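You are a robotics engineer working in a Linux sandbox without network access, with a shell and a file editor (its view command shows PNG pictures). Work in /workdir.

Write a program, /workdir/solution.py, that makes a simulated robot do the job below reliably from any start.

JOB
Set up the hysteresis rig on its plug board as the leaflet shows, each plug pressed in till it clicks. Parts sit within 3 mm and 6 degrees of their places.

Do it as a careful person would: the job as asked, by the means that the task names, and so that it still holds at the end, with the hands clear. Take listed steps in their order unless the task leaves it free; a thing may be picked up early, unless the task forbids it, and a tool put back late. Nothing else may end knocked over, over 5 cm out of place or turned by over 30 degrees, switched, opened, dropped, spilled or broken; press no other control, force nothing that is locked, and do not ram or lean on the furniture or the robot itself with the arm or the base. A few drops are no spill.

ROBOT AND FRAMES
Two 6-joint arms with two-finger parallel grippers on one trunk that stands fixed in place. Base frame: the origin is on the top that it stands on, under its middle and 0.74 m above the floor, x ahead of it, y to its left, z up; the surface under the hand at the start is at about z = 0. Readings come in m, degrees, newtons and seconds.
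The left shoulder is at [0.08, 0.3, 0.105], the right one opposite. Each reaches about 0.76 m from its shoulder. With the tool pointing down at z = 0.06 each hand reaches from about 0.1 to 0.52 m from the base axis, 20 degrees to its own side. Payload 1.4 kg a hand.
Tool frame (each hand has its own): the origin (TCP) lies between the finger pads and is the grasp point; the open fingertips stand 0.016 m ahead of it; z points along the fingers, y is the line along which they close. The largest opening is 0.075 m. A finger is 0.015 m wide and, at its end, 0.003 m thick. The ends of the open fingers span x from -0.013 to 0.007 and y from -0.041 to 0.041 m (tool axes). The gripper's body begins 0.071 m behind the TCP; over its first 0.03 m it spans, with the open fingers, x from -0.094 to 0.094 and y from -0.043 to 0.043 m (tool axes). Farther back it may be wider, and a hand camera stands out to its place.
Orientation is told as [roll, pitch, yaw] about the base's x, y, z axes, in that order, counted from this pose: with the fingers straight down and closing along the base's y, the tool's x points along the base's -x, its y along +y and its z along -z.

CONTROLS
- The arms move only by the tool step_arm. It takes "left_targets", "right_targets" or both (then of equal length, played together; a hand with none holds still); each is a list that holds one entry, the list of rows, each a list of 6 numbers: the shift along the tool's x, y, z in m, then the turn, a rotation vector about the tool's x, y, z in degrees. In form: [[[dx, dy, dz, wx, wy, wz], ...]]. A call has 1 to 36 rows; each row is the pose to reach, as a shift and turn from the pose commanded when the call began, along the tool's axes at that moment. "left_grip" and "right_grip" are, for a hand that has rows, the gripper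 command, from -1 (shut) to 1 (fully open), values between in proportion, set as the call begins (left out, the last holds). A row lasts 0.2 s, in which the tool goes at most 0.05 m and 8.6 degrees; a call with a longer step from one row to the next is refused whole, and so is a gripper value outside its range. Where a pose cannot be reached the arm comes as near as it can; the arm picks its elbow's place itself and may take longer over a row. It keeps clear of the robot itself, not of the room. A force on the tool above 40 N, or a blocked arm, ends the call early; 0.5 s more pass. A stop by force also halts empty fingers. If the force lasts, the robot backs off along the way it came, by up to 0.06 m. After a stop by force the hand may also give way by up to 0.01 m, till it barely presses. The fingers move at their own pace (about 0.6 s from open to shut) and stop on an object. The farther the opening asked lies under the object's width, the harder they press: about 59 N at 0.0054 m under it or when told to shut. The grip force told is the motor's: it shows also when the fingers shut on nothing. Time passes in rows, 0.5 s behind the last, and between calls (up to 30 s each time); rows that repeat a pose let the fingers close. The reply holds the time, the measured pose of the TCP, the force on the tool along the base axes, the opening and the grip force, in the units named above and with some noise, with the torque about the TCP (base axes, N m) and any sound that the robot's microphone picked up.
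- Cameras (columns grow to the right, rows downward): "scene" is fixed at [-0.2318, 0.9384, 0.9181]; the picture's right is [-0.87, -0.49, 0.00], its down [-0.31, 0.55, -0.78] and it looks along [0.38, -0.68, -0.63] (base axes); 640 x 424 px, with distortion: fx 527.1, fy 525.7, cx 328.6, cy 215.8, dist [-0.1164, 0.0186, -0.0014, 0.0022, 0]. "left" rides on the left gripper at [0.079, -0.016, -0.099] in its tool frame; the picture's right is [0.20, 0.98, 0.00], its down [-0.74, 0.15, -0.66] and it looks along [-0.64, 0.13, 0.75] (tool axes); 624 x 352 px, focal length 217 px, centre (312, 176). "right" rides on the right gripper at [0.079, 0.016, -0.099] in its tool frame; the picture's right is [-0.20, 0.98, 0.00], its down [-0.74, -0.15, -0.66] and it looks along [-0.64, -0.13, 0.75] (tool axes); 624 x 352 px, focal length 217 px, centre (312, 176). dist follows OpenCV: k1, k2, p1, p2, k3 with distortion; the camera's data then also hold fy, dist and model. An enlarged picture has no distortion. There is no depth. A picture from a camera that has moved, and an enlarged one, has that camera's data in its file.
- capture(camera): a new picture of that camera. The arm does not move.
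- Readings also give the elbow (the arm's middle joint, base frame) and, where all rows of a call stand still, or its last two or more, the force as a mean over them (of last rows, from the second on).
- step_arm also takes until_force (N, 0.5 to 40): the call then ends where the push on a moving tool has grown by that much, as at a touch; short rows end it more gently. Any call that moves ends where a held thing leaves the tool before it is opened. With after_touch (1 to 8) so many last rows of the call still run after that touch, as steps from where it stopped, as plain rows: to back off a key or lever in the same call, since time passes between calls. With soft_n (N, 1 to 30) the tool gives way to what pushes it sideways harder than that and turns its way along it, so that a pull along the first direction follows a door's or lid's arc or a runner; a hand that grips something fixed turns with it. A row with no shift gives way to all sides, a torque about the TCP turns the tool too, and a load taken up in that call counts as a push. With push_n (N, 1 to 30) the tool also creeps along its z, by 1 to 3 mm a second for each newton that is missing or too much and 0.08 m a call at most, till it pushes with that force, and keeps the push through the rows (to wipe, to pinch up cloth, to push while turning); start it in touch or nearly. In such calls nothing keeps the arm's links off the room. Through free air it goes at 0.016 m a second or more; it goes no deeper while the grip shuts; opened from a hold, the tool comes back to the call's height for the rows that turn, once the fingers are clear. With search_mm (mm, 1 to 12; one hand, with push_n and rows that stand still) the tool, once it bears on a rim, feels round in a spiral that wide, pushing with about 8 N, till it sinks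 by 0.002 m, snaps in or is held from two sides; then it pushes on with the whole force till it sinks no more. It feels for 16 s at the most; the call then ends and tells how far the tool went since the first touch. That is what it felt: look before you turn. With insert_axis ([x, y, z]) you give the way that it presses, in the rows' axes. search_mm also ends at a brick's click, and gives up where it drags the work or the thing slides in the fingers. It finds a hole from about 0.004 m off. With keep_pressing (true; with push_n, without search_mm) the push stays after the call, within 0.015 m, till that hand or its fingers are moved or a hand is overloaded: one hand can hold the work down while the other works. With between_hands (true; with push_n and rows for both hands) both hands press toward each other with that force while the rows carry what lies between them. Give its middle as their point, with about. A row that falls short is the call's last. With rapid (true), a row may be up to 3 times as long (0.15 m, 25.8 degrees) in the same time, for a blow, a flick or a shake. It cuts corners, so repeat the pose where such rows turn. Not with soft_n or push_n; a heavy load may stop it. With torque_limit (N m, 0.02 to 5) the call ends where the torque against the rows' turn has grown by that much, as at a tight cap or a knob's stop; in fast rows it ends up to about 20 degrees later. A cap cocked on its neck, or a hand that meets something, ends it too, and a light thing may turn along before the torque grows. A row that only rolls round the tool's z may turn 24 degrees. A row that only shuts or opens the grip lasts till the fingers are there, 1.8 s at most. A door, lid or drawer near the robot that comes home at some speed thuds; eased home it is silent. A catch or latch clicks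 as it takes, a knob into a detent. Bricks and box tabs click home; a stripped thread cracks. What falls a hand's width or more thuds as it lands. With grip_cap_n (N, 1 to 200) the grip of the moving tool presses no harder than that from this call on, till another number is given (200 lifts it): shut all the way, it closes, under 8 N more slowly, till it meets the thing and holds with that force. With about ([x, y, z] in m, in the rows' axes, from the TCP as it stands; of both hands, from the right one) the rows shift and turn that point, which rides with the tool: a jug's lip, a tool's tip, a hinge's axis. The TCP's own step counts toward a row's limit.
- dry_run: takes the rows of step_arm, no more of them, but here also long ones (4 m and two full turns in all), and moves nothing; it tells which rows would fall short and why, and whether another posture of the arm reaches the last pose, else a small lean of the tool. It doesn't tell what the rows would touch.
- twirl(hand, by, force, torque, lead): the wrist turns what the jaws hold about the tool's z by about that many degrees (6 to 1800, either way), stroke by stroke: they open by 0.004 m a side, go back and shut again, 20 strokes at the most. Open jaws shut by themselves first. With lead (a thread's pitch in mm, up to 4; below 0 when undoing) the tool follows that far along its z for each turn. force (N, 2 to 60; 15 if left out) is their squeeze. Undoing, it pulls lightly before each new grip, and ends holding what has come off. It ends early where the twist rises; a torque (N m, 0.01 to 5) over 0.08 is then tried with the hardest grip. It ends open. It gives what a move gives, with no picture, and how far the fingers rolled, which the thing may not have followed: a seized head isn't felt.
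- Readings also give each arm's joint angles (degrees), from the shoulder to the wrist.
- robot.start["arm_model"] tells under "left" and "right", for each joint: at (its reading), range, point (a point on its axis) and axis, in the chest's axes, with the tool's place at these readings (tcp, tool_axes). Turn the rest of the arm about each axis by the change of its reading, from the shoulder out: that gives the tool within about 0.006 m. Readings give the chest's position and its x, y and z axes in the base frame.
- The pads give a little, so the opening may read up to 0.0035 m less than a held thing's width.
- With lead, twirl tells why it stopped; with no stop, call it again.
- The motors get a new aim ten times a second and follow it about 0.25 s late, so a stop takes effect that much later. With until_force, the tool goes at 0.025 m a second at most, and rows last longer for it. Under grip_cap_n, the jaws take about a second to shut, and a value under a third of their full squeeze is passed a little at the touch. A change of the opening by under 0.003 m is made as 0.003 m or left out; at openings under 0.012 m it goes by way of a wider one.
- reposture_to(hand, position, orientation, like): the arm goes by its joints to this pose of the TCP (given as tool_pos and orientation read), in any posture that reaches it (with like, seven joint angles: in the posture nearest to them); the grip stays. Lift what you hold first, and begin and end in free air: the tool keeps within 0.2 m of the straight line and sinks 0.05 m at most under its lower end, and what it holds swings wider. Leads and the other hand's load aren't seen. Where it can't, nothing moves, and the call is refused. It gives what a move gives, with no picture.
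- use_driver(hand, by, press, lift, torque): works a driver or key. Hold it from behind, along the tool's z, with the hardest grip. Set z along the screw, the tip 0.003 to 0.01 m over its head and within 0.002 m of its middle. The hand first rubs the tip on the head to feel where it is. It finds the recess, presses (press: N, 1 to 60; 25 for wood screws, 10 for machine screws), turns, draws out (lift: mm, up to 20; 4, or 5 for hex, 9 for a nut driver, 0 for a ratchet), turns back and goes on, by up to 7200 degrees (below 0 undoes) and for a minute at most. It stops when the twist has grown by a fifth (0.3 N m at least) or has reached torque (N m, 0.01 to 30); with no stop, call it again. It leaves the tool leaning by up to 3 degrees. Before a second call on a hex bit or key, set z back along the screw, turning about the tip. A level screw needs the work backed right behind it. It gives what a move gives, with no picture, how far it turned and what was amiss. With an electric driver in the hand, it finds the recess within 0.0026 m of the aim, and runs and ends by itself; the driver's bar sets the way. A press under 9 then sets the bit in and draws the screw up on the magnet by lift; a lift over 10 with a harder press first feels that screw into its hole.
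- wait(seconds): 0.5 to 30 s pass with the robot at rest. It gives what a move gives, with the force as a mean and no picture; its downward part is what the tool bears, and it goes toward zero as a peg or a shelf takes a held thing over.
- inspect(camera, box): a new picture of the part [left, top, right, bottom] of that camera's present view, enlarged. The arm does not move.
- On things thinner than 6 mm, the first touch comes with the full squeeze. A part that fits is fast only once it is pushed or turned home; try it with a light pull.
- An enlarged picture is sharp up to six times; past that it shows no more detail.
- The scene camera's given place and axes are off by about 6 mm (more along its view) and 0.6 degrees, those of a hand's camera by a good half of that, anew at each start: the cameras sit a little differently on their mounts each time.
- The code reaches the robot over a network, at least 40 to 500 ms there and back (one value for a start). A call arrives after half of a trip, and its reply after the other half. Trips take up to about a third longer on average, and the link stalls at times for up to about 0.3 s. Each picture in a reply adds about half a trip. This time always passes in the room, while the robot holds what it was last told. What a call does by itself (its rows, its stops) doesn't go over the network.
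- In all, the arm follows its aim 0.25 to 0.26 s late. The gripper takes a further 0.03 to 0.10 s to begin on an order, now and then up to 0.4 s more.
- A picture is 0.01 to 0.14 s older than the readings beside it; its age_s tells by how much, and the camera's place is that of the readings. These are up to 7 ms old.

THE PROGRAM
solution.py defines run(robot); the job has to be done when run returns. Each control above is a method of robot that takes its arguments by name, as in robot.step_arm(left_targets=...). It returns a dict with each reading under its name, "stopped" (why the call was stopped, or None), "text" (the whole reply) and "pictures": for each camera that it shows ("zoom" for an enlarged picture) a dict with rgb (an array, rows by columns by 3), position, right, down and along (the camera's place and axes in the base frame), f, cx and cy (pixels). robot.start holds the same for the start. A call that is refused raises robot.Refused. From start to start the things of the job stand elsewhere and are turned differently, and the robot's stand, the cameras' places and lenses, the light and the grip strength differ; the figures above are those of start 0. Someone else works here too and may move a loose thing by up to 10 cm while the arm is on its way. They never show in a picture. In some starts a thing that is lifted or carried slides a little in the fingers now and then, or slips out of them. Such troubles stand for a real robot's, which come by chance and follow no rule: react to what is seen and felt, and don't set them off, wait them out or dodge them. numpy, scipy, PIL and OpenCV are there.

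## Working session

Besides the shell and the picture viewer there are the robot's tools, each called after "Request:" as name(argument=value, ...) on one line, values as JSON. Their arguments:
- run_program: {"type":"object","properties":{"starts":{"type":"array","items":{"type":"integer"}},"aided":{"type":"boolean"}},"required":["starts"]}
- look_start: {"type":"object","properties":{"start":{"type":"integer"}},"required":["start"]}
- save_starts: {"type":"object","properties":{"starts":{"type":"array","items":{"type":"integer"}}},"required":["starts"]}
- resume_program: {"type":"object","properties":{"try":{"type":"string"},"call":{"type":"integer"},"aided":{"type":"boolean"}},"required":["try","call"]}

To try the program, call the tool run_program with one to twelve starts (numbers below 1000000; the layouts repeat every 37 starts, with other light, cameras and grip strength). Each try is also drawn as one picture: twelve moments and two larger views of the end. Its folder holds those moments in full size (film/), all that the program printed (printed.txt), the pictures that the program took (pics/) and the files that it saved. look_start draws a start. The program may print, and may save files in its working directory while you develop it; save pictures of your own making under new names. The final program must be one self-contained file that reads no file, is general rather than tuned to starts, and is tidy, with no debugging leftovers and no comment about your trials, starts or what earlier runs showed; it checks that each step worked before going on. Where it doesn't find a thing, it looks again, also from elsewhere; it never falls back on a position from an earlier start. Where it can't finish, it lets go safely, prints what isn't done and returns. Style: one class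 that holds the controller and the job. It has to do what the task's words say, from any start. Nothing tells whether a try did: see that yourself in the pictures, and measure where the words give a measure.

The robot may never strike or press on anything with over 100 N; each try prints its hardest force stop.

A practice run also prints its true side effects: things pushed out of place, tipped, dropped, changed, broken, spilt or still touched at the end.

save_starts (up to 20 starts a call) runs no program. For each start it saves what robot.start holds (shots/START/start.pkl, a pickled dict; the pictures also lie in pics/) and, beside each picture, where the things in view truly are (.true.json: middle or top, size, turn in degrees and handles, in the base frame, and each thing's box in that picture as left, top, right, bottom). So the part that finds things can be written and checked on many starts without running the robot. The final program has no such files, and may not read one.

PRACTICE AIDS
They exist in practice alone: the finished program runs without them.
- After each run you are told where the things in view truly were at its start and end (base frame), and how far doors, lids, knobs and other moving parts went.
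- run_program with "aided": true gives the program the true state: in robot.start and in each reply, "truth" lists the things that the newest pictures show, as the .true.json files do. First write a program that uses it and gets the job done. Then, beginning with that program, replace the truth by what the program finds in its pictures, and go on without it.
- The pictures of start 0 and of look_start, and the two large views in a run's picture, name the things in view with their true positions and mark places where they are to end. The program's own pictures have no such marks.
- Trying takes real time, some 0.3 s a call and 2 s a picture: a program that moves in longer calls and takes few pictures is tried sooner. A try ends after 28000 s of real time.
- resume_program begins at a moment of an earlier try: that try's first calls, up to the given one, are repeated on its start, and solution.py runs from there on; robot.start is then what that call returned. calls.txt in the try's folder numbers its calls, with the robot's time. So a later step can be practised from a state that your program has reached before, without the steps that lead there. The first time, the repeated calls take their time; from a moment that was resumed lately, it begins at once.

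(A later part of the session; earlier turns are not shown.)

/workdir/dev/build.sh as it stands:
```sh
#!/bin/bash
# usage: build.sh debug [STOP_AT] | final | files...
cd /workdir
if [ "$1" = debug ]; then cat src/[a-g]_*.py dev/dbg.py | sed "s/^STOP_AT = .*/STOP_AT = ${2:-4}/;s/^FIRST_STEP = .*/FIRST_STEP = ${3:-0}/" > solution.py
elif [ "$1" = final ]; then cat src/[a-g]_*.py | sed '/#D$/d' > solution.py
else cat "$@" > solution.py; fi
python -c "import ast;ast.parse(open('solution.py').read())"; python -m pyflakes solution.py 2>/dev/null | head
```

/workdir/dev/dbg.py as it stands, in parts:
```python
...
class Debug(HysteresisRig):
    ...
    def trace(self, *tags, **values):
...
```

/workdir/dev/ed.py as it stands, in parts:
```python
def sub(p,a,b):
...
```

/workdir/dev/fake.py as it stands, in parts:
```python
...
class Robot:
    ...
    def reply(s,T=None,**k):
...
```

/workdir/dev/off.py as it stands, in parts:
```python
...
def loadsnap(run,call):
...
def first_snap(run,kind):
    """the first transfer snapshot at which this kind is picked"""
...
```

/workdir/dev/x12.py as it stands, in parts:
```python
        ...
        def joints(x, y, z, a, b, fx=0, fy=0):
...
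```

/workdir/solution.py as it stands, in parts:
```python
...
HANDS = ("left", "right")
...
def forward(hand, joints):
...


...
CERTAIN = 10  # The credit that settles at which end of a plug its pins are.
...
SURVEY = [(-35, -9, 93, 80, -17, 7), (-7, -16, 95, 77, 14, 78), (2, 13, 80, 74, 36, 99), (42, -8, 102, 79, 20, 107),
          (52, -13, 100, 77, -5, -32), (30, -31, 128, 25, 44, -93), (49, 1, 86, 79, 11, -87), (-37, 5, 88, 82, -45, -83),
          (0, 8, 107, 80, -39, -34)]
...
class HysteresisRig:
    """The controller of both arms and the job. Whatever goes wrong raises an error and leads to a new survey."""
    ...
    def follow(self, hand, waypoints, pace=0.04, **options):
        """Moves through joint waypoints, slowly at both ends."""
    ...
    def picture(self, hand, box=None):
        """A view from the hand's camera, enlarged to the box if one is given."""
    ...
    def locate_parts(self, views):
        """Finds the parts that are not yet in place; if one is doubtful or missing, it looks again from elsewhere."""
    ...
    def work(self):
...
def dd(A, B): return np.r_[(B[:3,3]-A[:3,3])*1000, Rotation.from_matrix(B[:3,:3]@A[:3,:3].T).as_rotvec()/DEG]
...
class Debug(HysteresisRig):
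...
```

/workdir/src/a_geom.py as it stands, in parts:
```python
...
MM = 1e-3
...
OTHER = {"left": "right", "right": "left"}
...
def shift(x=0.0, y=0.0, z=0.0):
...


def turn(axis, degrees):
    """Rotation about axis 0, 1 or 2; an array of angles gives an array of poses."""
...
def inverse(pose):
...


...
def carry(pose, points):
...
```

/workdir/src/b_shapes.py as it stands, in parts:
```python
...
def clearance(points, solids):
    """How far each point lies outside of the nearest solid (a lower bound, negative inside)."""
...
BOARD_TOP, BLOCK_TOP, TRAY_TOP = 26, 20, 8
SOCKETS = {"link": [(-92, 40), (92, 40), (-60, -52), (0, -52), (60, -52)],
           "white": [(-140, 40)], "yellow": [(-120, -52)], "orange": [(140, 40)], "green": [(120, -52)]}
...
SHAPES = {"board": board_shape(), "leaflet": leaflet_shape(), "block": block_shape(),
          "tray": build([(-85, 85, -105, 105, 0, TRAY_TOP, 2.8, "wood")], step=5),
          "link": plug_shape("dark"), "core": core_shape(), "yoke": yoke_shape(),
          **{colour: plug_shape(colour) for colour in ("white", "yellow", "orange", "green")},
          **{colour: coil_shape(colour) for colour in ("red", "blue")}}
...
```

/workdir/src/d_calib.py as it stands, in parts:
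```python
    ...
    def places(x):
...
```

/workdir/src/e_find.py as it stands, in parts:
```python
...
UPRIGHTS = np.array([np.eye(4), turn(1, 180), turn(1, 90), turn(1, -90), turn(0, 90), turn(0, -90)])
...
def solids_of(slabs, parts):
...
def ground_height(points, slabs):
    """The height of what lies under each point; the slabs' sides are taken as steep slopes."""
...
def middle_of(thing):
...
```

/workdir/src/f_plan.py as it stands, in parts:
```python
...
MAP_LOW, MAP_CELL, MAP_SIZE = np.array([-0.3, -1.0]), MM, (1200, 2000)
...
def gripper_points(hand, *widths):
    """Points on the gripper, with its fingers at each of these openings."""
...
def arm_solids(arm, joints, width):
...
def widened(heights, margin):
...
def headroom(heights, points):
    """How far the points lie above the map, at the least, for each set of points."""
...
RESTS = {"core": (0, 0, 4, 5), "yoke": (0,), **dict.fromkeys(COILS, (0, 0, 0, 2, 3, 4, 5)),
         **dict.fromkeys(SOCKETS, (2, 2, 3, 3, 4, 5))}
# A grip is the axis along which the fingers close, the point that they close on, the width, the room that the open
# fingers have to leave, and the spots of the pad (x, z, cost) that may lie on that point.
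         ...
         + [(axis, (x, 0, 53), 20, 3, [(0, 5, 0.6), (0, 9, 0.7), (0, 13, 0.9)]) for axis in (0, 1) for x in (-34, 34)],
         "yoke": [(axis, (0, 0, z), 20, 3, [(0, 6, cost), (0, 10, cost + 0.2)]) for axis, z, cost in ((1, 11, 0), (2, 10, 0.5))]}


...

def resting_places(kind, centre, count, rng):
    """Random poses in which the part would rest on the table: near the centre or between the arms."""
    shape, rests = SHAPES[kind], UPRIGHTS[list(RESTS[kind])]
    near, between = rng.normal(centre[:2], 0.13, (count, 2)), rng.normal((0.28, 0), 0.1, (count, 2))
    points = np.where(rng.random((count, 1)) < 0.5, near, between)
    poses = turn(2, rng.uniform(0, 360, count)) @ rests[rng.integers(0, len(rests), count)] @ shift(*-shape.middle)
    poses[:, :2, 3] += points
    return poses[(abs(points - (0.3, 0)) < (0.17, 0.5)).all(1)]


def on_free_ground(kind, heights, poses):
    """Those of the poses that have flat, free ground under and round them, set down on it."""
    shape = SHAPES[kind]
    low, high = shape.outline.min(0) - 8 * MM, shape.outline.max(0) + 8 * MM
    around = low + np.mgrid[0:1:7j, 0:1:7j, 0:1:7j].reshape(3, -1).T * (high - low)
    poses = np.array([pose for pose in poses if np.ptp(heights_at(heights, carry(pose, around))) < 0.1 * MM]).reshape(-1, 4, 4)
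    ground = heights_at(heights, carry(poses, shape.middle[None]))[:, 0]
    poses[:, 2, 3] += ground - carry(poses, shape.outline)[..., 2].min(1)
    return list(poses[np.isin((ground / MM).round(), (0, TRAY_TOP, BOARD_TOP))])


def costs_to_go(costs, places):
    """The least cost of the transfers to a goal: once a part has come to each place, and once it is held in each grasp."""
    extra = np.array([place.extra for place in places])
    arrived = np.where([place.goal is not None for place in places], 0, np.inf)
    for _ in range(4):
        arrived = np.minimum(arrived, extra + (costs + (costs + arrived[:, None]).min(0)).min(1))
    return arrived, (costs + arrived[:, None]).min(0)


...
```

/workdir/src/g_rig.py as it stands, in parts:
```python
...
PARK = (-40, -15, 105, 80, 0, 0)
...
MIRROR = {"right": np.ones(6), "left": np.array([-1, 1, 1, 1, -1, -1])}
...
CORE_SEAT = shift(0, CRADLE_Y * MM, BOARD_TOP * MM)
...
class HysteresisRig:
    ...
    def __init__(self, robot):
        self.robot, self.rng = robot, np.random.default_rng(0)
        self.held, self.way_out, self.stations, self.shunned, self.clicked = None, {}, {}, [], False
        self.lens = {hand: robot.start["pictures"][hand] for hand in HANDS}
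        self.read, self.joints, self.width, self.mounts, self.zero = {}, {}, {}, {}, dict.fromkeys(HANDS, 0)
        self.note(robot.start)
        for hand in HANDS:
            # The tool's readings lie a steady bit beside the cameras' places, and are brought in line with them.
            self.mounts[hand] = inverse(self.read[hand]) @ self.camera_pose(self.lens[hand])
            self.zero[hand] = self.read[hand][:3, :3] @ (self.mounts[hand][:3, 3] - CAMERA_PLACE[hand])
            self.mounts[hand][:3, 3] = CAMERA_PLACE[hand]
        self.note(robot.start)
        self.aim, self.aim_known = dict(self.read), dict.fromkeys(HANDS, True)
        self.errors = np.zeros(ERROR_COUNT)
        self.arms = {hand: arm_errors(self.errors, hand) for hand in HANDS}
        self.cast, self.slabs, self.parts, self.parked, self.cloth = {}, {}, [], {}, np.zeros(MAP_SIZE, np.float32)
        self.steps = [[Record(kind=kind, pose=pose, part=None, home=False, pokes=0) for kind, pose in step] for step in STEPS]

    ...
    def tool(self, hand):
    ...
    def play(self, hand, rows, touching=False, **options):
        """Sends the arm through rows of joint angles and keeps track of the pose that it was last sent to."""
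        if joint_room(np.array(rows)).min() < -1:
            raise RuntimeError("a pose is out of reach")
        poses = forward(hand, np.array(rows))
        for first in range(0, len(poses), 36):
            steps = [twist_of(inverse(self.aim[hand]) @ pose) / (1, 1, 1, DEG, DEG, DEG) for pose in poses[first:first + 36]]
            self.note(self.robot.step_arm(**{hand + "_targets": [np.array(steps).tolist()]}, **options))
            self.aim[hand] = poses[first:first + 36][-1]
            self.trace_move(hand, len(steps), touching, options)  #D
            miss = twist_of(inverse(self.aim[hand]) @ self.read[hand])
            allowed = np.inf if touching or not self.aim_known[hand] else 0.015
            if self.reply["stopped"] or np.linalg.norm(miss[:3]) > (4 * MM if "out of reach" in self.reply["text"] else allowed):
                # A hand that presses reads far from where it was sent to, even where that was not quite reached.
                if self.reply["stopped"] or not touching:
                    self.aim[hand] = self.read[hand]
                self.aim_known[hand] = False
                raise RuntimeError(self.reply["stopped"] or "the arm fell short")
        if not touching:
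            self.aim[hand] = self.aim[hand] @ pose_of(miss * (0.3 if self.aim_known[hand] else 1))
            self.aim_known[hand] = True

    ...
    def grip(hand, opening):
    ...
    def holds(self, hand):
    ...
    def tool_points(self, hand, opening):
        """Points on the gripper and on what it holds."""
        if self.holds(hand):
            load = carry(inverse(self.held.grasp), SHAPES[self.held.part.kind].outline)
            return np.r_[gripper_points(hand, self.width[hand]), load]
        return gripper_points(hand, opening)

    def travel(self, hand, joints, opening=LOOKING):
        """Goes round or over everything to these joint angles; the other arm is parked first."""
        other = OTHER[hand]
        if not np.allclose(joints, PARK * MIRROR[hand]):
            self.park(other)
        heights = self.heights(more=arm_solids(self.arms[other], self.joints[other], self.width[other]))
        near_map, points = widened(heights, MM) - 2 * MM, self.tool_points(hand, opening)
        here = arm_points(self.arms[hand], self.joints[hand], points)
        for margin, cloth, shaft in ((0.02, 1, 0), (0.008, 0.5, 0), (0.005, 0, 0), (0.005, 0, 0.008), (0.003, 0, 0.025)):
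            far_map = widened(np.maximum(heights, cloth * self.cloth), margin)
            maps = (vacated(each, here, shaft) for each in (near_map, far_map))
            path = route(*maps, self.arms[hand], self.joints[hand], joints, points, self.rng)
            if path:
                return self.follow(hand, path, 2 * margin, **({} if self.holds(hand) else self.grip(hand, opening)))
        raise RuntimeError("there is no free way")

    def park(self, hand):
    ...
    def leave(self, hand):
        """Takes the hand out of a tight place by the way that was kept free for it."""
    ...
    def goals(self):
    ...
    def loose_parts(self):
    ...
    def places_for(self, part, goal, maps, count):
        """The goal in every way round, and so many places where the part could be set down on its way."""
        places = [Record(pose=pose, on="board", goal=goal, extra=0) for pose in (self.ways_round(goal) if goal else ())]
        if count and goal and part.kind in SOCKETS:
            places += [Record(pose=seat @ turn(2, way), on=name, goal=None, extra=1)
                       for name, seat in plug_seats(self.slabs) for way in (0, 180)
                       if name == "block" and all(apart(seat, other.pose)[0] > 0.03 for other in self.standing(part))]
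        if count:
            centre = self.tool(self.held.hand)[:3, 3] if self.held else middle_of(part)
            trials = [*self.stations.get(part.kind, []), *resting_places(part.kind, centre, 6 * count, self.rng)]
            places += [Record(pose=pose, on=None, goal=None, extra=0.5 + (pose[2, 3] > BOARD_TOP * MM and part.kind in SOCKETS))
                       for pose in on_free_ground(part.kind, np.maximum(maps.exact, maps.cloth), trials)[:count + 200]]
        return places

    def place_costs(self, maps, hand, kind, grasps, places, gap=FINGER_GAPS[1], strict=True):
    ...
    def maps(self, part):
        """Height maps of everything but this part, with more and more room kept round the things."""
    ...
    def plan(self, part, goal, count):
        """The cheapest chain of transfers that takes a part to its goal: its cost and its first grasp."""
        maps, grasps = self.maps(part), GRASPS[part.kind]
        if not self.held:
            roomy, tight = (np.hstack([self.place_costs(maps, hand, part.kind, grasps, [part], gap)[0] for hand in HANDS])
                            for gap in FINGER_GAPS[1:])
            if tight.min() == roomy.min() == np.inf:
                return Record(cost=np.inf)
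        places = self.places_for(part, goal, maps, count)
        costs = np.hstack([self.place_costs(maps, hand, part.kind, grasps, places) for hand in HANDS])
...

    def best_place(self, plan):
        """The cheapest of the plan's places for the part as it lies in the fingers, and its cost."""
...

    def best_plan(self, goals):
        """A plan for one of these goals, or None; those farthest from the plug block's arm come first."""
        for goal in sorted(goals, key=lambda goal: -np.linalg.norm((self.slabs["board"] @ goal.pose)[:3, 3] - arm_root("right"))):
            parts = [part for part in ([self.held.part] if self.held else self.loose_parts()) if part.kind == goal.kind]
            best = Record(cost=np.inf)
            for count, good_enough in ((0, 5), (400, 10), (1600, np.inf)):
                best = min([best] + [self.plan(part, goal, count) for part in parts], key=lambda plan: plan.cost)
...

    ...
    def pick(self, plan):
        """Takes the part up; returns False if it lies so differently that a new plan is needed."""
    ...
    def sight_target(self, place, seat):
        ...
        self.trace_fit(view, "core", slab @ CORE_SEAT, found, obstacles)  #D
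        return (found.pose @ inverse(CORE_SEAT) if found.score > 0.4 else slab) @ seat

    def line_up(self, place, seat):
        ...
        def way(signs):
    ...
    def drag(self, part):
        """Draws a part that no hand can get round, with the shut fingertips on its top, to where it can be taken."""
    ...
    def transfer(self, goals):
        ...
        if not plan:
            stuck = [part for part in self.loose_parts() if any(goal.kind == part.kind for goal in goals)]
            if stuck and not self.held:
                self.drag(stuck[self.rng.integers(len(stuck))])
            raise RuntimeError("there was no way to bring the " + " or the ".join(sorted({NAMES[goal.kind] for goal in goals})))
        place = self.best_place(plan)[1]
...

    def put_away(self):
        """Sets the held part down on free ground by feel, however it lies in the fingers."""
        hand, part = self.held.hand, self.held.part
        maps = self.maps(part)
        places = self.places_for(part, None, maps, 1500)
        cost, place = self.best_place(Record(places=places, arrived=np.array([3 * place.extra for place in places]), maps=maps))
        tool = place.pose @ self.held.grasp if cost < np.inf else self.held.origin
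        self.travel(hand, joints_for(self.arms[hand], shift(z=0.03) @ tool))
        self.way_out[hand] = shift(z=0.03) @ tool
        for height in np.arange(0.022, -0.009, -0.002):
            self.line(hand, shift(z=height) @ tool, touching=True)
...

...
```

```bash
cd /workdir; export OMP_NUM_THREADS=1; cat > dev/fresh.py <<'E'

# a rig made in the middle of an earlier try, which has no snapshot
class Fresh:
    def __init__(self, robot):
        self.r, self.Refused = robot, robot.Refused
        pictures = {h: robot.capture(camera=h)["pictures"][h] for h in HANDS}
        self.start = {**robot.wait(seconds=0.5), "pictures": pictures}
    def __getattr__(self, name): return getattr(self.r, name)
_run = run
def run(robot): _run(Fresh(robot))
E
cat > /tmp/exp1.py <<'E'
def experiment(rig):
    print(rig.joints, rig.width)
    for target in (SURVEY[5], SURVEY[6]):
        try: rig.follow('right', [np.array(target, float)], 0.04)
        except RuntimeError as e: print(e)
        print([l for l in rig.reply['text'].split('\n') if not l.startswith(('left', 'chest'))])
        print(rig.joints['right'], dd(forward('right', np.array(target, float)), rig.read['right']))
        rig.picture('right')
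E
bash dev/build.sh debug 0; cat dev/fresh.py /tmp/exp1.py >> solution.py
```

```text
(no output)
```

Request:
resume_program(try="051_start396373", call=710)

```text
start 396373: the program ran to its end; ended at 1259 s after 7 calls; force stops 0; side effects: loop core is still touched; picture: runs/052_start396373/film.png
truly, at the start (base frame, m): plug board middle [0.375, -0.05, 0.019], turned -90.0 degrees; ferrite core middle [0.435, 0.318, 0.043], turned -84.0 degrees; blue coil middle [0.359, 0.275, 0.028], turned 114.0 degrees; ferrite yoke middle [0.263, 0.299, 0.019], turned -40.0 degrees; fuse plug middle [0.208, -0.396, 0.009], turned -10.0 degrees; yellow resistor plug middle [0.289, -0.34, 0.027], turned -90.0 degrees; orange resistor plug middle [0.421, -0.288, 0.027], turned -90.0 degrees; capacitor plug middle [0.355, -0.288, 0.027], turned -90.0 degrees; link plug middle [0.289, -0.288, 0.027], turned -90.0 degrees; link plug middle [0.289, -0.392, 0.027], turned -90.0 degrees; link plug middle [0.328, -0.237, 0.013], turned -90.0 degrees; link plug middle [0.421, -0.34, 0.027], turned -90.0 degrees; link plug middle [0.41, -0.237, 0.013], turned 90.0 degrees; plug block middle [0.355, -0.34, 0.01], turned -90.0 degrees; coil board middle [0.361, 0.252, 0.004], turned -89.0 degrees; hysteresis rig leaflet middle [0.61, -0.295, 0.133], turned -91.0 degrees
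truly, at the end (base frame, m): plug board middle [0.375, -0.05, 0.019], turned -90.0 degrees; ferrite core middle [0.298, -0.013, 0.208], turned 52.0 degrees; red coil middle [0.42, -0.021, 0.058], turned 93.0 degrees; blue coil middle [0.359, 0.275, 0.028], turned 114.0 degrees; ferrite yoke middle [0.263, 0.299, 0.019], turned -40.0 degrees; fuse plug middle [0.415, 0.09, 0.033], turned 90.0 degrees; yellow resistor plug middle [0.323, 0.07, 0.033], turned 90.0 degrees; orange resistor plug middle [0.415, -0.19, 0.033], turned -90.0 degrees; capacitor plug middle [0.323, -0.17, 0.034], turned -90.0 degrees; link plug middle [0.415, 0.042, 0.033], turned -90.0 degrees; link plug middle [0.323, 0.01, 0.033], turned 90.0 degrees; link plug middle [0.324, -0.11, 0.034], turned -90.0 degrees; link plug middle [0.323, -0.05, 0.033], turned -90.0 degrees; blue t-shirt middle [0.287, 0.522, 0.043], its own corners (two of the hem, then the upper outer ends) [[0.193, 0.514, 0.003], [0.297, 0.541, 0.002], [0.208, 0.393, 0.012], [0.218, 0.582, 0.001]], the middle of its top edge [0.397, 0.49, 0.005], 12% lying open; coil board middle [0.361, 0.252, 0.004], turned -89.0 degrees; plug block middle [0.354, -0.341, 0.01], turned -90.0 degrees
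{'left': array([ 40.2, -14.8, 105. ,  79.9,   0.4,  -0.1]), 'right': array([ 55.7, -12.6, 100.6,  77.7,  -3.1, -22.8])} {'left': 0.0187, 'right': 0.0197}
the arm fell short
['time: 1255.5', 'right_tool_pos: [0.3742, -0.2107, 0.2277]', 'right_orientation: [61.7, -20.7, -97.7]', 'right_force: [1.0, 2.5, -1.5]', 'right_ft_torque: [-0.06, 0.19, 0.02]', 'right_grip_width: 0.0197', 'right_grip_force: 51.2', 'right_joint angles: [29.8, -31.3, 0.0, 128.1, 29.7, 132.0, 93.2]', 'right_elbow: [-0.0418, -0.358, 0.3309]', "right joints allow a turn about the tool's z of: [20.0, -220.0]"]
[ 30.3 -31.3 128.3  29.9  42.4 -93.7] [-10.9   0.6 -17.7  -1.1   4.5   1.4]
['time: 1259.1', 'right_tool_pos: [0.2765, -0.0497, 0.2164]', 'right_orientation: [16.7, -13.1, -42.5]', 'right_force: [-1.0, 0.4, -3.5]', 'right_ft_torque: [-0.09, 0.08, 0.01]', 'right_grip_width: 0.0197', 'right_grip_force: 50.8', 'right_joint angles: [48.0, 0.6, 0.0, 83.9, 78.4, 102.7, 86.7]', 'right_elbow: [0.075, -0.2829, 0.3693]', "right joints allow a turn about the tool's z of: [30.0, -220.0]"]
[ 48.5   0.6  84.1  78.4  12.8 -87.1] [11.2 -0.  12.6  1.1 -3.2 -1.1]
done 0 cpu 3
```

```bash
cd /workdir; export OMP_NUM_THREADS=1; diff -rq src old/src_050; cat dev/ed.py; python - <<'E'
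import glob,re,numpy as np
rows=[]
for f in glob.glob('runs/04[1279]_*/trace.txt')+glob.glob('runs/050_*/trace.txt'):
    cur=None
    for l in open(f):
        w=l.split()
        if len(w)>2 and w[1]=='place': cur=w[2] if 'goal=True' in l else None
        if len(w)>2 and w[1]=='pick': cur=None
        if cur in('red','blue','yoke') and len(w)>5 and w[1]=='fit' and w[3]=='core':
            rows.append((float(w[4]),int(w[5][1:]),float(w[6][1:]),cur,f[5:17],w[2]))
for k in ('red','blue','yoke'):
    a=np.array([r[:3] for r in rows if r[3]==k]);print(k,len(a));print(np.percentile(a,[0,2,10,50],axis=0))
print(*sorted(r for r in rows if r[1]>10)[:8],sep='\n')
E
```

```text
def sub(p,a,b):
    p='/workdir/'+p;s=open(p).read();assert s.count(a)==1,(p,s.count(a),a);open(p,'w').write(s.replace(a,b))
def method(name,new,p='src/g_rig.py',indent='    '):
    """replace a def (up to the next def / section line at the same indent)"""
    import re
    p='/workdir/'+p;s=open(p).read();m=re.search(rf'^{indent}def {name}\(.*?(?=^{indent}(def |@|# ----)|^(def |class |[A-Z_]+ = |# ----)|\Z)',s[:],re.S|re.M) if indent else None
    if not indent:
        i=s.index(f'\ndef {name}(')+1;m2=re.search(r'\n\n\n|\Z',s[i:]);s=s[:i]+new.strip('\n')+s[i+m2.start():]
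    else: s=s[:m.start()]+new.strip('\n')+'\n\n'*bool(new.strip())+s[m.end():]
    open(p,'w').write(s)
red 177
[[  0.49    31.       0.8   ]
 [  0.5504  35.       0.976 ]
 [  0.6     37.       1.    ]
 [  0.73   124.       1.    ]]
blue 163
[[ 0.53   35.      0.79  ]
 [ 0.5624 36.24    0.9468]
 [ 0.632  43.      1.    ]
 [ 0.73   54.      1.    ]]
yoke 141
[[ 0.    0.    0.  ]
 [ 0.    0.    0.  ]
 [ 0.    0.    0.  ]
 [ 0.52 14.    1.  ]]
(0.31, 16, 1.0, 'yoke', '049_start78/', '305')
(0.32, 11, 1.0, 'yoke', '042_start61/', '179')
(0.34, 15, 1.0, 'yoke', '042_start51/', '288')
(0.38, 14, 1.0, 'yoke', '049_start92/', '224')
(0.38, 15, 1.0, 'yoke', '049_start82/', '357')
(0.38, 20, 1.0, 'yoke', '047_start69/', '196')
(0.4, 16, 1.0, 'yoke', '042_start41/', '343')
(0.4, 17, 0.67, 'yoke', '050_start77/', '168')
```

```bash
cd /workdir; export OMP_NUM_THREADS=1; python - <<'E'
exec(open('/workdir/dev/ed.py').read())
g,f='src/g_rig.py','src/f_plan.py'
# sag under load
sub(g,'''            allowed = np.inf if touching or not self.aim_known[hand] else 0.015
''','''            allowed = np.inf if touching or not self.aim_known[hand] else 0.03 if self.holds(hand) else 0.015
''')
# fingers keep their opening while they stand round something
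sub(g,'''            return np.r_[gripper_points(hand, self.width[hand]), load]
        return gripper_points(hand, opening)
''','''            return np.r_[gripper_points(hand, self.width[hand]), load]
        return gripper_points(hand, opening or self.width[hand])
''')
sub(g,'''        """Goes round or over everything to these joint angles; the other arm is parked first."""
        other = OTHER[hand]
        if not np.allclose(joints, PARK * MIRROR[hand]):
            self.park(other)
        heights = self.heights(more=arm_solids(self.arms[other], self.joints[other], self.width[other]))
        near_map, points = widened(heights, MM) - 2 * MM, self.tool_points(hand, opening)
''','''        """Goes round or over everything to these joint angles, setting empty fingers; the other arm is parked first."""
        other, opening = OTHER[hand], None if self.holds(hand) else opening
        if not np.allclose(joints, PARK * MIRROR[hand]):
            self.park(other)
        heights = self.heights(more=arm_solids(self.arms[other], self.joints[other], self.width[other]))
        near_map, points = widened(heights, MM) - 2 * MM, self.tool_points(hand, opening)
        if opening and headroom(widened(heights, 2 * MM), carry(self.tool(hand), points)) < 0:
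            # Fingers that still stand round something would pinch or push it: they are taken away as they are.
            self.travel(hand, PARK * MIRROR[hand], None)
''')
sub(g,'''**({} if self.holds(hand) else self.grip(hand, opening)))''','''**(self.grip(hand, opening) if opening else {}))''')
# missing core
sub(g,'''        return (found.pose @ inverse(CORE_SEAT) if found.score > 0.4 else slab) @ seat
''','''        if found.count > 20 and min(found.score, found.share) < 0.3:
            raise RuntimeError("the ferrite core is not in its cradle")
        return (found.pose @ inverse(CORE_SEAT) if found.score > 0.4 else slab) @ seat
''')
# places without a goal
sub(g,'''        """The goal in every way round, and so many places where the part could be set down on its way."""
''','''        """The goal in every way round, and so many places where the part could be set down on its way or put aside."""
''')
sub(g,'''            trials = [*self.stations.get(part.kind, []), *resting_places(part.kind, centre, 6 * count, self.rng)]
            places += [Record(pose=pose, on=None, goal=None, extra=0.5 + (pose[2, 3] > BOARD_TOP * MM and part.kind in SOCKETS))
                       for pose in on_free_ground(part.kind, np.maximum(maps.exact, maps.cloth), trials)[:count + 200]]
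        return places
''','''            rests = np.array([*UPRIGHTS[list(RESTS[part.kind])], *(() if goal else RIGHTINGS.get(part.kind, ()))])
            trials = [*self.stations.get(part.kind, []), *resting_places(part.kind, rests, centre, 6 * count, self.rng)]
            for pose in on_free_ground(part.kind, np.maximum(maps.exact, maps.cloth), trials)[:count + 200]:
                on_board = ground_height(pose[None, :3, 3], self.slabs)[0] > TRAY_TOP * MM
                extra = 0.5 + (on_board and part.kind in SOCKETS) if goal else 3 * (1 + on_board - pose[2, 2])
                places.append(Record(pose=pose, on=None, goal=None, extra=extra))
        return places
''')
sub(g,'''        """The cheapest chain of transfers that takes a part to its goal: its cost and its first grasp."""
''','''        """The cheapest chain of transfers that takes a part to its goal, or aside: its cost and its first grasp."""
''')
sub(g,'''costs_to_go(costs, places)''','''costs_to_go(costs, places, goal)''')
sub(f,'''def costs_to_go(costs, places):
    """The least cost of the transfers to a goal: once a part has come to each place, and once it is held in each grasp."""
    extra = np.array([place.extra for place in places])
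    arrived = np.where([place.goal is not None for place in places], 0, np.inf)
''','''def costs_to_go(costs, places, goal):
    """The least cost of the transfers to a goal: once a part has come to each place, and once it is held in each grasp."""
    extra = np.array([place.extra for place in places])
    arrived = np.where([place.goal is goal for place in places], extra, np.inf)
''')
sub(f,'''def resting_places(kind, centre, count, rng):
    """Random poses in which the part would rest on the table: near the centre or between the arms."""
    shape, rests = SHAPES[kind], UPRIGHTS[list(RESTS[kind])]
''','''def resting_places(kind, rests, centre, count, rng):
    """Random poses of the part, each in one of these ways up: near the centre or between the arms."""
''')
sub(f,'''rests[rng.integers(0, len(rests), count)] @ shift(*-shape.middle)
''','''rests[rng.integers(0, len(rests), count)] @ shift(*-SHAPES[kind].middle)
''')
sub(f,'''    """Those of the poses that have flat, free ground under and round them, set down on it."""
''','''    """Those of the poses that have flat, free ground under and round them, set down on it, or if aslant just over it."""
''')
sub(f,'''    poses[:, 2, 3] += ground - carry(poses, shape.outline)[..., 2].min(1)
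''','''    poses[:, 2, 3] += ground - carry(poses, shape.outline)[..., 2].min(1) + 6 * MM * (abs(poses[:, 2, :3]).max(1) < 0.99)
''')
sub(f,'''# A grip is the axis along which''','''# What has fallen the wrong way up is righted by way of these: the core stands on a side, the yoke topples off an edge.
RIGHTINGS = {"core": turn(1, (-90, 90)), "yoke": turn(0, (-122.5, -32.5, 32.5, 122.5))}
# A grip is the axis along which''')
# blockers
sub(g,'''    def best_plan(self, goals):
''','''    def blockers(self, goal):
        """The loose parts that lie in a goal's place or just over it."""
        poses = self.slabs["board"] @ goal.pose @ np.array([shift(z=z) for z in (0, 0.012, 0.024)])
        room = carry(poses, SHAPES[goal.kind].outline)
        return [part for part in self.loose_parts() if clearance(room, solids_of({}, [part])).min() < 4 * MM]

    def best_plan(self, goals):
''')
sub(g,'''            parts = [part for part in ([self.held.part] if self.held else self.loose_parts()) if part.kind == goal.kind]
''','''            parts = [part for part in ([self.held.part] if self.held else self.loose_parts())
                     if part.kind == goal.kind and all(other is part for other in self.blockers(goal))]
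''')
sub(g,'''            stuck = [part for part in self.loose_parts() if any(goal.kind == part.kind for goal in goals)]
            if stuck and not self.held:
                self.drag(stuck[self.rng.integers(len(stuck))])
''','''            stuck = (sum(map(self.blockers, goals), [])
                     or [part for part in self.loose_parts() if any(goal.kind == part.kind for goal in goals)])
            if stuck and not self.held:
                self.move_aside(stuck[self.rng.integers(len(stuck))])
''')
sub(g,'''    def put_away(self):
''','''    def move_aside(self, part):
        """Puts a part somewhere else, as nearly upright as can be; one that no hand can get round is drawn aside."""
        plan = self.plan(part, None, 1500)
        if plan.cost == np.inf:
            self.drag(part)
        elif self.pick(plan):
            self.put_away(plan.places)

    def put_away(self, places=None):
''')
sub(g,'''        places = self.places_for(part, None, maps, 1500)
        cost, place = self.best_place(Record(places=places, arrived=np.array([3 * place.extra for place in places]), maps=maps))
''','''        places = places or self.places_for(part, None, maps, 1500)
        cost, place = self.best_place(Record(places=places, arrived=np.array([place.extra for place in places]), maps=maps))
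        self.trace("put away", part.kind, cost=cost, pose=place.pose)  #D
''')
sub(g,'''        for hand in HANDS:
            self.leave(hand)

''','''        for hand in HANDS:
            self.leave(hand)
        if self.held and self.held.troubles > 2:
            self.put_away()

''')
E
grep -n "resting_places\|costs_to_go" src/*.py dev/*.py | head; awk 'length>130{print FILENAME": "FNR}' src/*.py; cat dev/lib.py | head -8
cat > dev/t23.py <<'E'
exec(open('/workdir/dev/off.py').read())
# drop a part the wrong way up at random and see whether move_aside has a plan
kind=sys.argv[1];rng=np.random.default_rng(int(sys.argv[2]));runs=[os.path.basename(d) for d in sorted(glob.glob('/workdir/runs/050_*'))]
WAYS={'yoke':[turn(0,a) for a in (90,-90,180,115.4,90,-90)],'core':[turn(0,180),turn(1,90),turn(1,-90)]}[kind]
for it in range(int(sys.argv[3])):
    run=runs[it%len(runs)];c=first_snap(run,kind)
    r=loadsnap(run,c);r.shunned=[];r.stations={};part=next(p for p in r.loose_parts() if p.kind==kind);goal=next(g for g in r.goals() if g.kind==kind and not g.part)
    a,b=middle_of(part),(r.slabs['board']@goal.pose)[:3,3];h=r.heights(part);sh=SHAPES[kind]
    while True:
        up=rng.integers(len(WAYS))
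        pose=turn(2,rng.uniform(0,360))@WAYS[up]@shift(*-sh.middle);pose[:2,3]+=(a+rng.random()*(b-a))[:2]+rng.normal(0,.05,2)
        pts=carry(pose,sh.skin);cells=((pts[:,:2]-MAP_LOW)/MM).astype(int);g=np.maximum(h,r.cloth)[cells[:,0],cells[:,1]]
        if np.ptp(g)<1e-4 and g[0]<.027: pose[2,3]+=g[0]-pts[:,2].min();break
    part.pose,part.on=pose,None;t=time.time()
    p=r.best_plan([goal]) if kind=='core' else None
    if p: res=f'direct {p.cost:.1f}'
    else:
        p=r.plan(part,None,1500);res='NONE' if p.cost==np.inf else f'{p.cost:.1f} {p.hand[0]} -> tilt {np.degrees(np.arccos(p.next.pose[2,2])):.0f} at {(p.next.pose[:3,3]*1000).round().astype(int)}'
    print(run[-8:],kind,'tilt',round(np.degrees(np.arccos(pose[2,2]))),(middle_of(part)*1000).round().astype(int),res,f'{time.time()-t:.0f}s',flush=True)
E
python dev/t23.py yoke 1 24 & python dev/t23.py core 1 10; wait
```

```text
src/f_plan.py:256:def resting_places(kind, rests, centre, count, rng):
src/f_plan.py:276:def costs_to_go(costs, places, goal):
src/g_rig.py:457:            trials = [*self.stations.get(part.kind, []), *resting_places(part.kind, rests, centre, 6 * count, self.rng)]
src/g_rig.py:499:        arrived, holding = costs_to_go(costs, places, goal)
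dev/p1.py:16:        rest=list(resting_places(part.kind,H,middle_of(part),count,rng)) if count else []
dev/p1.py:22:        V,held=costs_to_go(C,len(G),extra);i=len(P)-1;txt=''
src/g_rig.py: 675
src/g_rig.py: 720
src/g_rig.py: 808
src/g_rig.py: 829
import sys,pickle,glob,time,os,json
for f in sorted(glob.glob('/workdir/src/[a-z]_*.py')): exec(compile(open(f).read(),f,'exec'))
np.set_printoptions(suppress=True,linewidth=170,precision=2)
def campose(p):
    u,_,v=np.linalg.svd(np.c_[p['right'],p['down'],p['along']]);T=shift(*p['position']);T[:3,:3]=u@v;return T
def mkview(p,pose=None,obst=(),cast=np.ones(3)):
    im=p['rgb']
    return Record(image=cv2.GaussianBlur(im,(0,0),.6),blurred=cv2.GaussianBlur(im,(0,0),1.8),f=p['f'],centre=np.array([p['cx'],p['cy']])-.5,pose=campose(p) if pose is None else pose,obstacles=list(obst),labels=labelled(im,cast))
start118 yoke tilt 90 [228 324  14] 5.4 l -> tilt 32 at [320 355  27] 7s
start119 yoke tilt 90 [323 333  22] 4.5 l -> tilt 32 at [332 362  27] 3s
start121 yoke tilt 180 [286 292  22] NONE 3s
start124 yoke tilt 115 [323 184  23] NONE 0s
start125 yoke tilt 180 [268 157  14] NONE 3s
start126 yoke tilt 90 [467  50  14] NONE 0s
start145 yoke tilt 90 [326 327  22] 4.5 l -> tilt 32 at [377 363  27] 5s
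_start74 yoke tilt 115 [342 356  23] NONE 0s
_start75 yoke tilt 180 [368  -7  40] NONE 8s
_start76 yoke tilt 90 [176 197  14] 4.8 l -> tilt 32 at [ 138 -124   19] 2s
_start77 yoke tilt 90 [316 202  22] 4.5 l -> tilt 32 at [ 143 -116   19] 7s
_start79 yoke tilt 90 [352 338  22] 4.5 l -> tilt 32 at [378 305  27] 6s
start118 yoke tilt 90 [267 332  22] 4.5 l -> tilt 32 at [189   6  19] 7s
start119 yoke tilt 90 [321 205  14] 4.5 l -> tilt 32 at [342 342  27] 3s
start121 yoke tilt 90 [167 171  14] 4.7 r -> tilt 32 at [342 319  27] 4s
start124 yoke tilt 90 [134 158  14] 4.8 r -> tilt 32 at [322 193  27] 3s
start125 yoke tilt 90 [220 307  22] NONE 0s
start126 yoke tilt 90 [268 259  22] 4.5 l -> tilt 32 at [438 418  19] 3s
start145 yoke tilt 90 [192 284  14] NONE 0s
_start74 yoke tilt 115 [257 213  15] NONE 0s
_start75 yoke tilt 90 [310 198  22] 4.5 l -> tilt 32 at [291 175  27] 9s
_start76 yoke tilt 90 [185 257  14] 4.5 l -> tilt 32 at [290 321  27] 2s
_start77 yoke tilt 90 [349 -68  40] NONE 0s
_start79 yoke tilt 90 [193 331  14] 4.5 l -> tilt 32 at [166  60  19] 7s
start118 core tilt 90 [291 403  52] 5.0 l -> tilt 90 at [176   1  44] 137s
start119 core tilt 180 [430 200  35] 6.3 l -> tilt 90 at [437 231  44] 66s
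start121 core tilt 180 [398 343  43] 7.1 l -> tilt 90 at [179  46  44] 69s
start124 core tilt 180 [433 147  35] 6.0 l -> tilt 90 at [469  68  44] 69s
start125 core tilt 180 [373 182  35] 6.0 l -> tilt 90 at [466 119  44] 55s
start126 core tilt 90 [304 325  52] direct 7.8 9s
start145 core tilt 90 [439 332  52] direct 6.0 10s
_start74 core tilt 180 [303 193  35] 6.2 l -> tilt 90 at [288 314  52] 78s
Still running in the background as job /tmp/bash_jobs.1000/69eca5300a46 (pid 6003).
```

```bash
cd /workdir; export OMP_NUM_THREADS=1; kill -- -$(cat /tmp/bash_jobs.1000/69eca5300a46/pid) 2>/dev/null; python - <<'E'
exec(open('/workdir/dev/ed.py').read())
g,f='src/g_rig.py','src/f_plan.py'
sub(f,'''         "yoke": [(axis, (0, 0, z), 20, 3, [(0, 6, cost), (0, 10, cost + 0.2)]) for axis, z, cost in ((1, 11, 0), (2, 10, 0.5))]}
''','''         "yoke": [(axis, (0, 0, z), 20, 3, [(0, 6, cost), (0, 10, cost + 0.2), (0, 14, cost + 1.5)])
                  for axis, z, cost in ((1, 11, 0), (2, 10, 0.5))]}
''')
sub(f,'''+ 6 * MM * (abs(poses''','''+ 8 * MM * (abs(poses''')
sub(g,'''np.arange(0.022, -0.009, -0.002)''','''np.arange(0.022, -0.013, -0.002)''')
E
python dev/t23.py yoke 1 24 & python dev/t23.py yoke 2 24 > /tmp/y2.txt; wait; grep -c . /tmp/y2.txt; grep NONE /tmp/y2.txt
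```

```text
start118 yoke tilt 90 [228 324  14] 5.4 l -> tilt 32 at [320 355  29] 10s
start119 yoke tilt 90 [323 333  22] 4.5 l -> tilt 32 at [332 362  29] 5s
start121 yoke tilt 180 [286 292  22] 9.0 l -> tilt 123 at [ 189 -158   27] 4s
start124 yoke tilt 115 [323 184  23] 7.4 l -> tilt 32 at [433 173  21] 6s
start125 yoke tilt 180 [268 157  14] 9.0 l -> tilt 123 at [294 288  35] 4s
start126 yoke tilt 90 [467  50  14] 12.1 l -> tilt 123 at [470 133  27] 2s
start145 yoke tilt 90 [326 327  22] 4.5 l -> tilt 32 at [377 363  29] 7s
_start74 yoke tilt 115 [342 356  23] 7.4 l -> tilt 32 at [354 338  29] 5s
_start75 yoke tilt 180 [368  -7  40] 9.0 r -> tilt 123 at [144 156  27] 13s
_start76 yoke tilt 90 [176 197  14] 4.8 l -> tilt 32 at [ 138 -124   21] 2s
_start77 yoke tilt 90 [316 202  22] 4.5 l -> tilt 32 at [ 143 -116   21] 11s
_start79 yoke tilt 90 [352 338  22] 4.5 l -> tilt 32 at [378 305  29] 11s
start118 yoke tilt 90 [267 332  22] 4.5 l -> tilt 32 at [189   6  21] 11s
start119 yoke tilt 90 [321 205  14] 4.5 l -> tilt 32 at [342 342  29] 5s
start121 yoke tilt 90 [167 171  14] 4.7 r -> tilt 32 at [342 319  29] 6s
start124 yoke tilt 90 [134 158  14] 4.8 r -> tilt 32 at [322 193  29] 5s
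start125 yoke tilt 90 [220 307  22] 8.1 l -> tilt 32 at [443 306  21] 4s
start126 yoke tilt 90 [268 259  22] 4.5 l -> tilt 32 at [438 418  21] 5s
start145 yoke tilt 90 [192 284  14] NONE 0s
_start74 yoke tilt 115 [257 213  15] 7.7 l -> tilt 32 at [364 341  29] 6s
_start75 yoke tilt 90 [310 198  22] 4.5 l -> tilt 32 at [291 175  29] 14s
_start76 yoke tilt 90 [185 257  14] 4.5 l -> tilt 32 at [290 321  29] 3s
_start77 yoke tilt 90 [349 -68  40] NONE 0s
_start79 yoke tilt 90 [193 331  14] 4.5 l -> tilt 32 at [166  60  21] 11s
24
start124 yoke tilt 180 [155 221  14] NONE 0s
_start75 yoke tilt 90 [343 -18  40] NONE 0s
start145 yoke tilt 90 [198 346  14] NONE 0s
_start75 yoke tilt 90 [353 -32  40] NONE 0s
_start79 yoke tilt 115 [282 306  23] NONE 0s
```

```bash
cd /workdir; export OMP_NUM_THREADS=1; grep -n capture runs/051_start628730/calls.txt | awk -F'[: ]' '{if($3-p>25)print $2,$3; p=$3}' | head; cat > /tmp/exp2.py <<'E'
def experiment(rig):
    def preset(views):
        for goal in rig.goals():
            if goal.kind != 'yoke' and not goal.part:
                goal.part = Record(kind=goal.kind, pose=rig.slabs['board'] @ goal.pose, on='board', merit=1, credit=CERTAIN); goal.home = True
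                rig.parts.append(goal.part)
        HysteresisRig.locate_parts(rig, views)
    rig.locate_parts = preset
    rig.work()
E
bash dev/build.sh debug 7; cat dev/fresh.py /tmp/exp2.py >> solution.py
```

```text
590 1097.5
673 1215.1
756 1338.1
839 1455.9
922 1574.5
1005 1692.6
1088 1810.6
1171 1927.3
1254 2045.5
1337 2163.0
```

```bash
cd /workdir; sed -n '575,592p' runs/051_start628730/calls.txt
```

```text
575 1080.0 s inspect
576 1081.5 s step_arm
577 1081.6 s inspect
578 1082.7 s step_arm
579 1084.1 s step_arm
580 1084.2 s inspect
581 1085.2 s step_arm
582 1086.6 s step_arm
583 1086.7 s inspect
584 1090.4 s step_arm
585 1091.2 s step_arm
586 1095.2 s step_arm
587 1097.2 s step_arm
588 1097.3 s inspect
589 1097.4 s inspect
590 1097.5 s capture
591 1101.5 s step_arm
592 1101.6 s inspect
```

Request:
resume_program(try="051_start628730", call=586)

```text
start 628730: the program ran to its end; ended at 1097 s after 3 calls; force stops 0; side effects: none; picture: runs/053_start628730/film.png
truly, at the start (base frame, m): plug board middle [0.306, -0.093, 0.019], turned -173.0 degrees; ferrite core middle [0.457, 0.183, 0.043], turned 36.0 degrees; red coil middle [0.387, 0.197, 0.028], turned -87.0 degrees; blue coil middle [0.311, 0.153, 0.028], turned -86.0 degrees; ferrite yoke middle [0.454, 0.317, 0.022], turned 2.0 degrees; fuse plug middle [0.355, -0.392, 0.027], turned -90.0 degrees; yellow resistor plug middle [0.435, -0.449, 0.009], turned -106.0 degrees; orange resistor plug middle [0.421, -0.288, 0.027], turned -90.0 degrees; capacitor plug middle [0.355, -0.288, 0.027], turned -90.0 degrees; link plug middle [0.213, -0.397, 0.009], turned 90.0 degrees; link plug middle [0.276, -0.456, 0.009], turned 8.0 degrees; link plug middle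 [0.383, -0.215, 0.009], turned -143.0 degrees; link plug middle [0.25, -0.236, 0.009], turned -7.0 degrees; coil board middle [0.38, 0.239, 0.004], turned -87.0 degrees; plug block middle [0.355, -0.34, 0.01], turned -90.0 degrees; hysteresis rig leaflet middle [0.613, -0.277, 0.133], turned -86.0 degrees
truly, at the end (base frame, m): plug board middle [0.306, -0.093, 0.019], turned -173.0 degrees; ferrite core middle [0.311, -0.133, 0.061], turned 7.0 degrees; red coil middle [0.345, -0.128, 0.066], turned 7.0 degrees; blue coil middle [0.278, -0.138, 0.066], turned -173.0 degrees; ferrite yoke middle [0.248, 0.125, 0.014], turned -39.0 degrees; fuse plug middle [0.45, -0.116, 0.033], turned 7.0 degrees; yellow resistor plug middle [0.419, -0.027, 0.033], turned -173.0 degrees; orange resistor plug middle [0.172, -0.15, 0.034], turned -173.0 degrees; capacitor plug middle [0.181, -0.057, 0.034], turned 7.0 degrees; link plug middle [0.359, -0.034, 0.034], turned -173.0 degrees; link plug middle [0.22, -0.144, 0.033], turned -173.0 degrees; link plug middle [0.3, -0.041, 0.033], turned -173.0 degrees; link plug middle [0.402, -0.121, 0.033], turned -173.0 degrees; link plug middle [0.24, -0.049, 0.034], turned -173.0 degrees; blue t-shirt middle [0.287, 0.523, 0.044], its own corners (two of the hem, then the upper outer ends) [[0.193, 0.514, 0.003], [0.297, 0.541, 0.002], [0.206, 0.394, 0.012], [0.218, 0.582, 0.001]], the middle of its top edge [0.397, 0.49, 0.005], 12% lying open; plug block middle [0.354, -0.342, 0.01], turned -90.0 degrees
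Looking again: Can't get local object 'experiment.<locals>.preset'
Looking again: Can't get local object 'experiment.<locals>.preset'
Looking again: Can't get local object 'experiment.<locals>.preset'
Looking again: Can't get local object 'experiment.<locals>.preset'
Looking again: Can't get local object 'experiment.<locals>.preset'
Looking again: Can't get local object 'experiment.<locals>.preset'
Looking again: Can't get local object 'experiment.<locals>.preset'
stopped for debugging
done 0 cpu 3
```

```bash
cd /workdir; export OMP_NUM_THREADS=1; cat > dev/exp_preset.py <<'E'
PRESET = ('link', 'white', 'yellow', 'orange', 'green', 'core', 'red', 'blue')
def preset(rig, views):
    for goal in rig.goals():
        if goal.kind in PRESET and not goal.part and 'preset_done' not in vars(rig):
            goal.part = Record(kind=goal.kind, pose=rig.slabs['board'] @ goal.pose, on='board', merit=1, credit=CERTAIN); goal.home = True
            rig.parts.append(goal.part)
    rig.preset_done = True
    HysteresisRig.locate_parts(rig, views)
Debug.locate_parts = preset
E
bash dev/build.sh debug 7; cat dev/fresh.py dev/exp_preset.py >> solution.py
```

```text
(no output)
```

Request:
resume_program(try="051_start628730", call=586)

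```text
start 628730: the program ran to its end; ended at 1677 s after 427 calls; force stops 0; side effects: none; picture: runs/054_start628730/film.png
truly, at the start (base frame, m): plug board middle [0.306, -0.093, 0.019], turned -173.0 degrees; ferrite core middle [0.457, 0.183, 0.043], turned 36.0 degrees; red coil middle [0.387, 0.197, 0.028], turned -87.0 degrees; blue coil middle [0.311, 0.153, 0.028], turned -86.0 degrees; ferrite yoke middle [0.454, 0.317, 0.022], turned 2.0 degrees; fuse plug middle [0.355, -0.392, 0.027], turned -90.0 degrees; yellow resistor plug middle [0.435, -0.449, 0.009], turned -106.0 degrees; orange resistor plug middle [0.421, -0.288, 0.027], turned -90.0 degrees; capacitor plug middle [0.355, -0.288, 0.027], turned -90.0 degrees; link plug middle [0.213, -0.397, 0.009], turned 90.0 degrees; link plug middle [0.276, -0.456, 0.009], turned 8.0 degrees; link plug middle [0.383, -0.215, 0.009], turned -143.0 degrees; link plug middle [0.25, -0.236, 0.009], turned -7.0 degrees; coil board middle [0.38, 0.239, 0.004], turned -87.0 degrees; plug block middle [0.355, -0.34, 0.01], turned -90.0 degrees; hysteresis rig leaflet middle [0.613, -0.277, 0.133], turned -86.0 degrees
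truly, at the end (base frame, m): plug board middle [0.306, -0.093, 0.019], turned -173.0 degrees; ferrite core middle [0.312, -0.133, 0.061], turned 7.0 degrees; red coil middle [0.345, -0.129, 0.066], turned 7.0 degrees; blue coil middle [0.278, -0.138, 0.066], turned -173.0 degrees; ferrite yoke middle [0.312, -0.133, 0.103], turned -173.0 degrees; fuse plug middle [0.45, -0.116, 0.033], turned 7.0 degrees; yellow resistor plug middle [0.419, -0.027, 0.033], turned -173.0 degrees; orange resistor plug middle [0.172, -0.15, 0.034], turned -173.0 degrees; capacitor plug middle [0.181, -0.057, 0.034], turned 7.0 degrees; link plug middle [0.359, -0.034, 0.034], turned -173.0 degrees; link plug middle [0.22, -0.144, 0.033], turned -173.0 degrees; link plug middle [0.3, -0.041, 0.033], turned -173.0 degrees; link plug middle [0.402, -0.121, 0.033], turned -173.0 degrees; link plug middle [0.24, -0.049, 0.034], turned -173.0 degrees; blue t-shirt middle [0.287, 0.523, 0.044], its own corners (two of the hem, then the upper outer ends) [[0.193, 0.514, 0.003], [0.297, 0.541, 0.002], [0.206, 0.394, 0.012], [0.218, 0.582, 0.001]], the middle of its top edge [0.397, 0.49, 0.005], 12% lying open; plug block middle [0.354, -0.342, 0.01], turned -90.0 degrees
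Looking again: there was no way to bring the ferrite yoke
Looking again: there was no way to bring the ferrite yoke
Looking again: stopped in row 4 (left hand): the held thing left the tool; the commanded pose is now the measured one
The hysteresis rig is set up.
done 13 cpu 232
```

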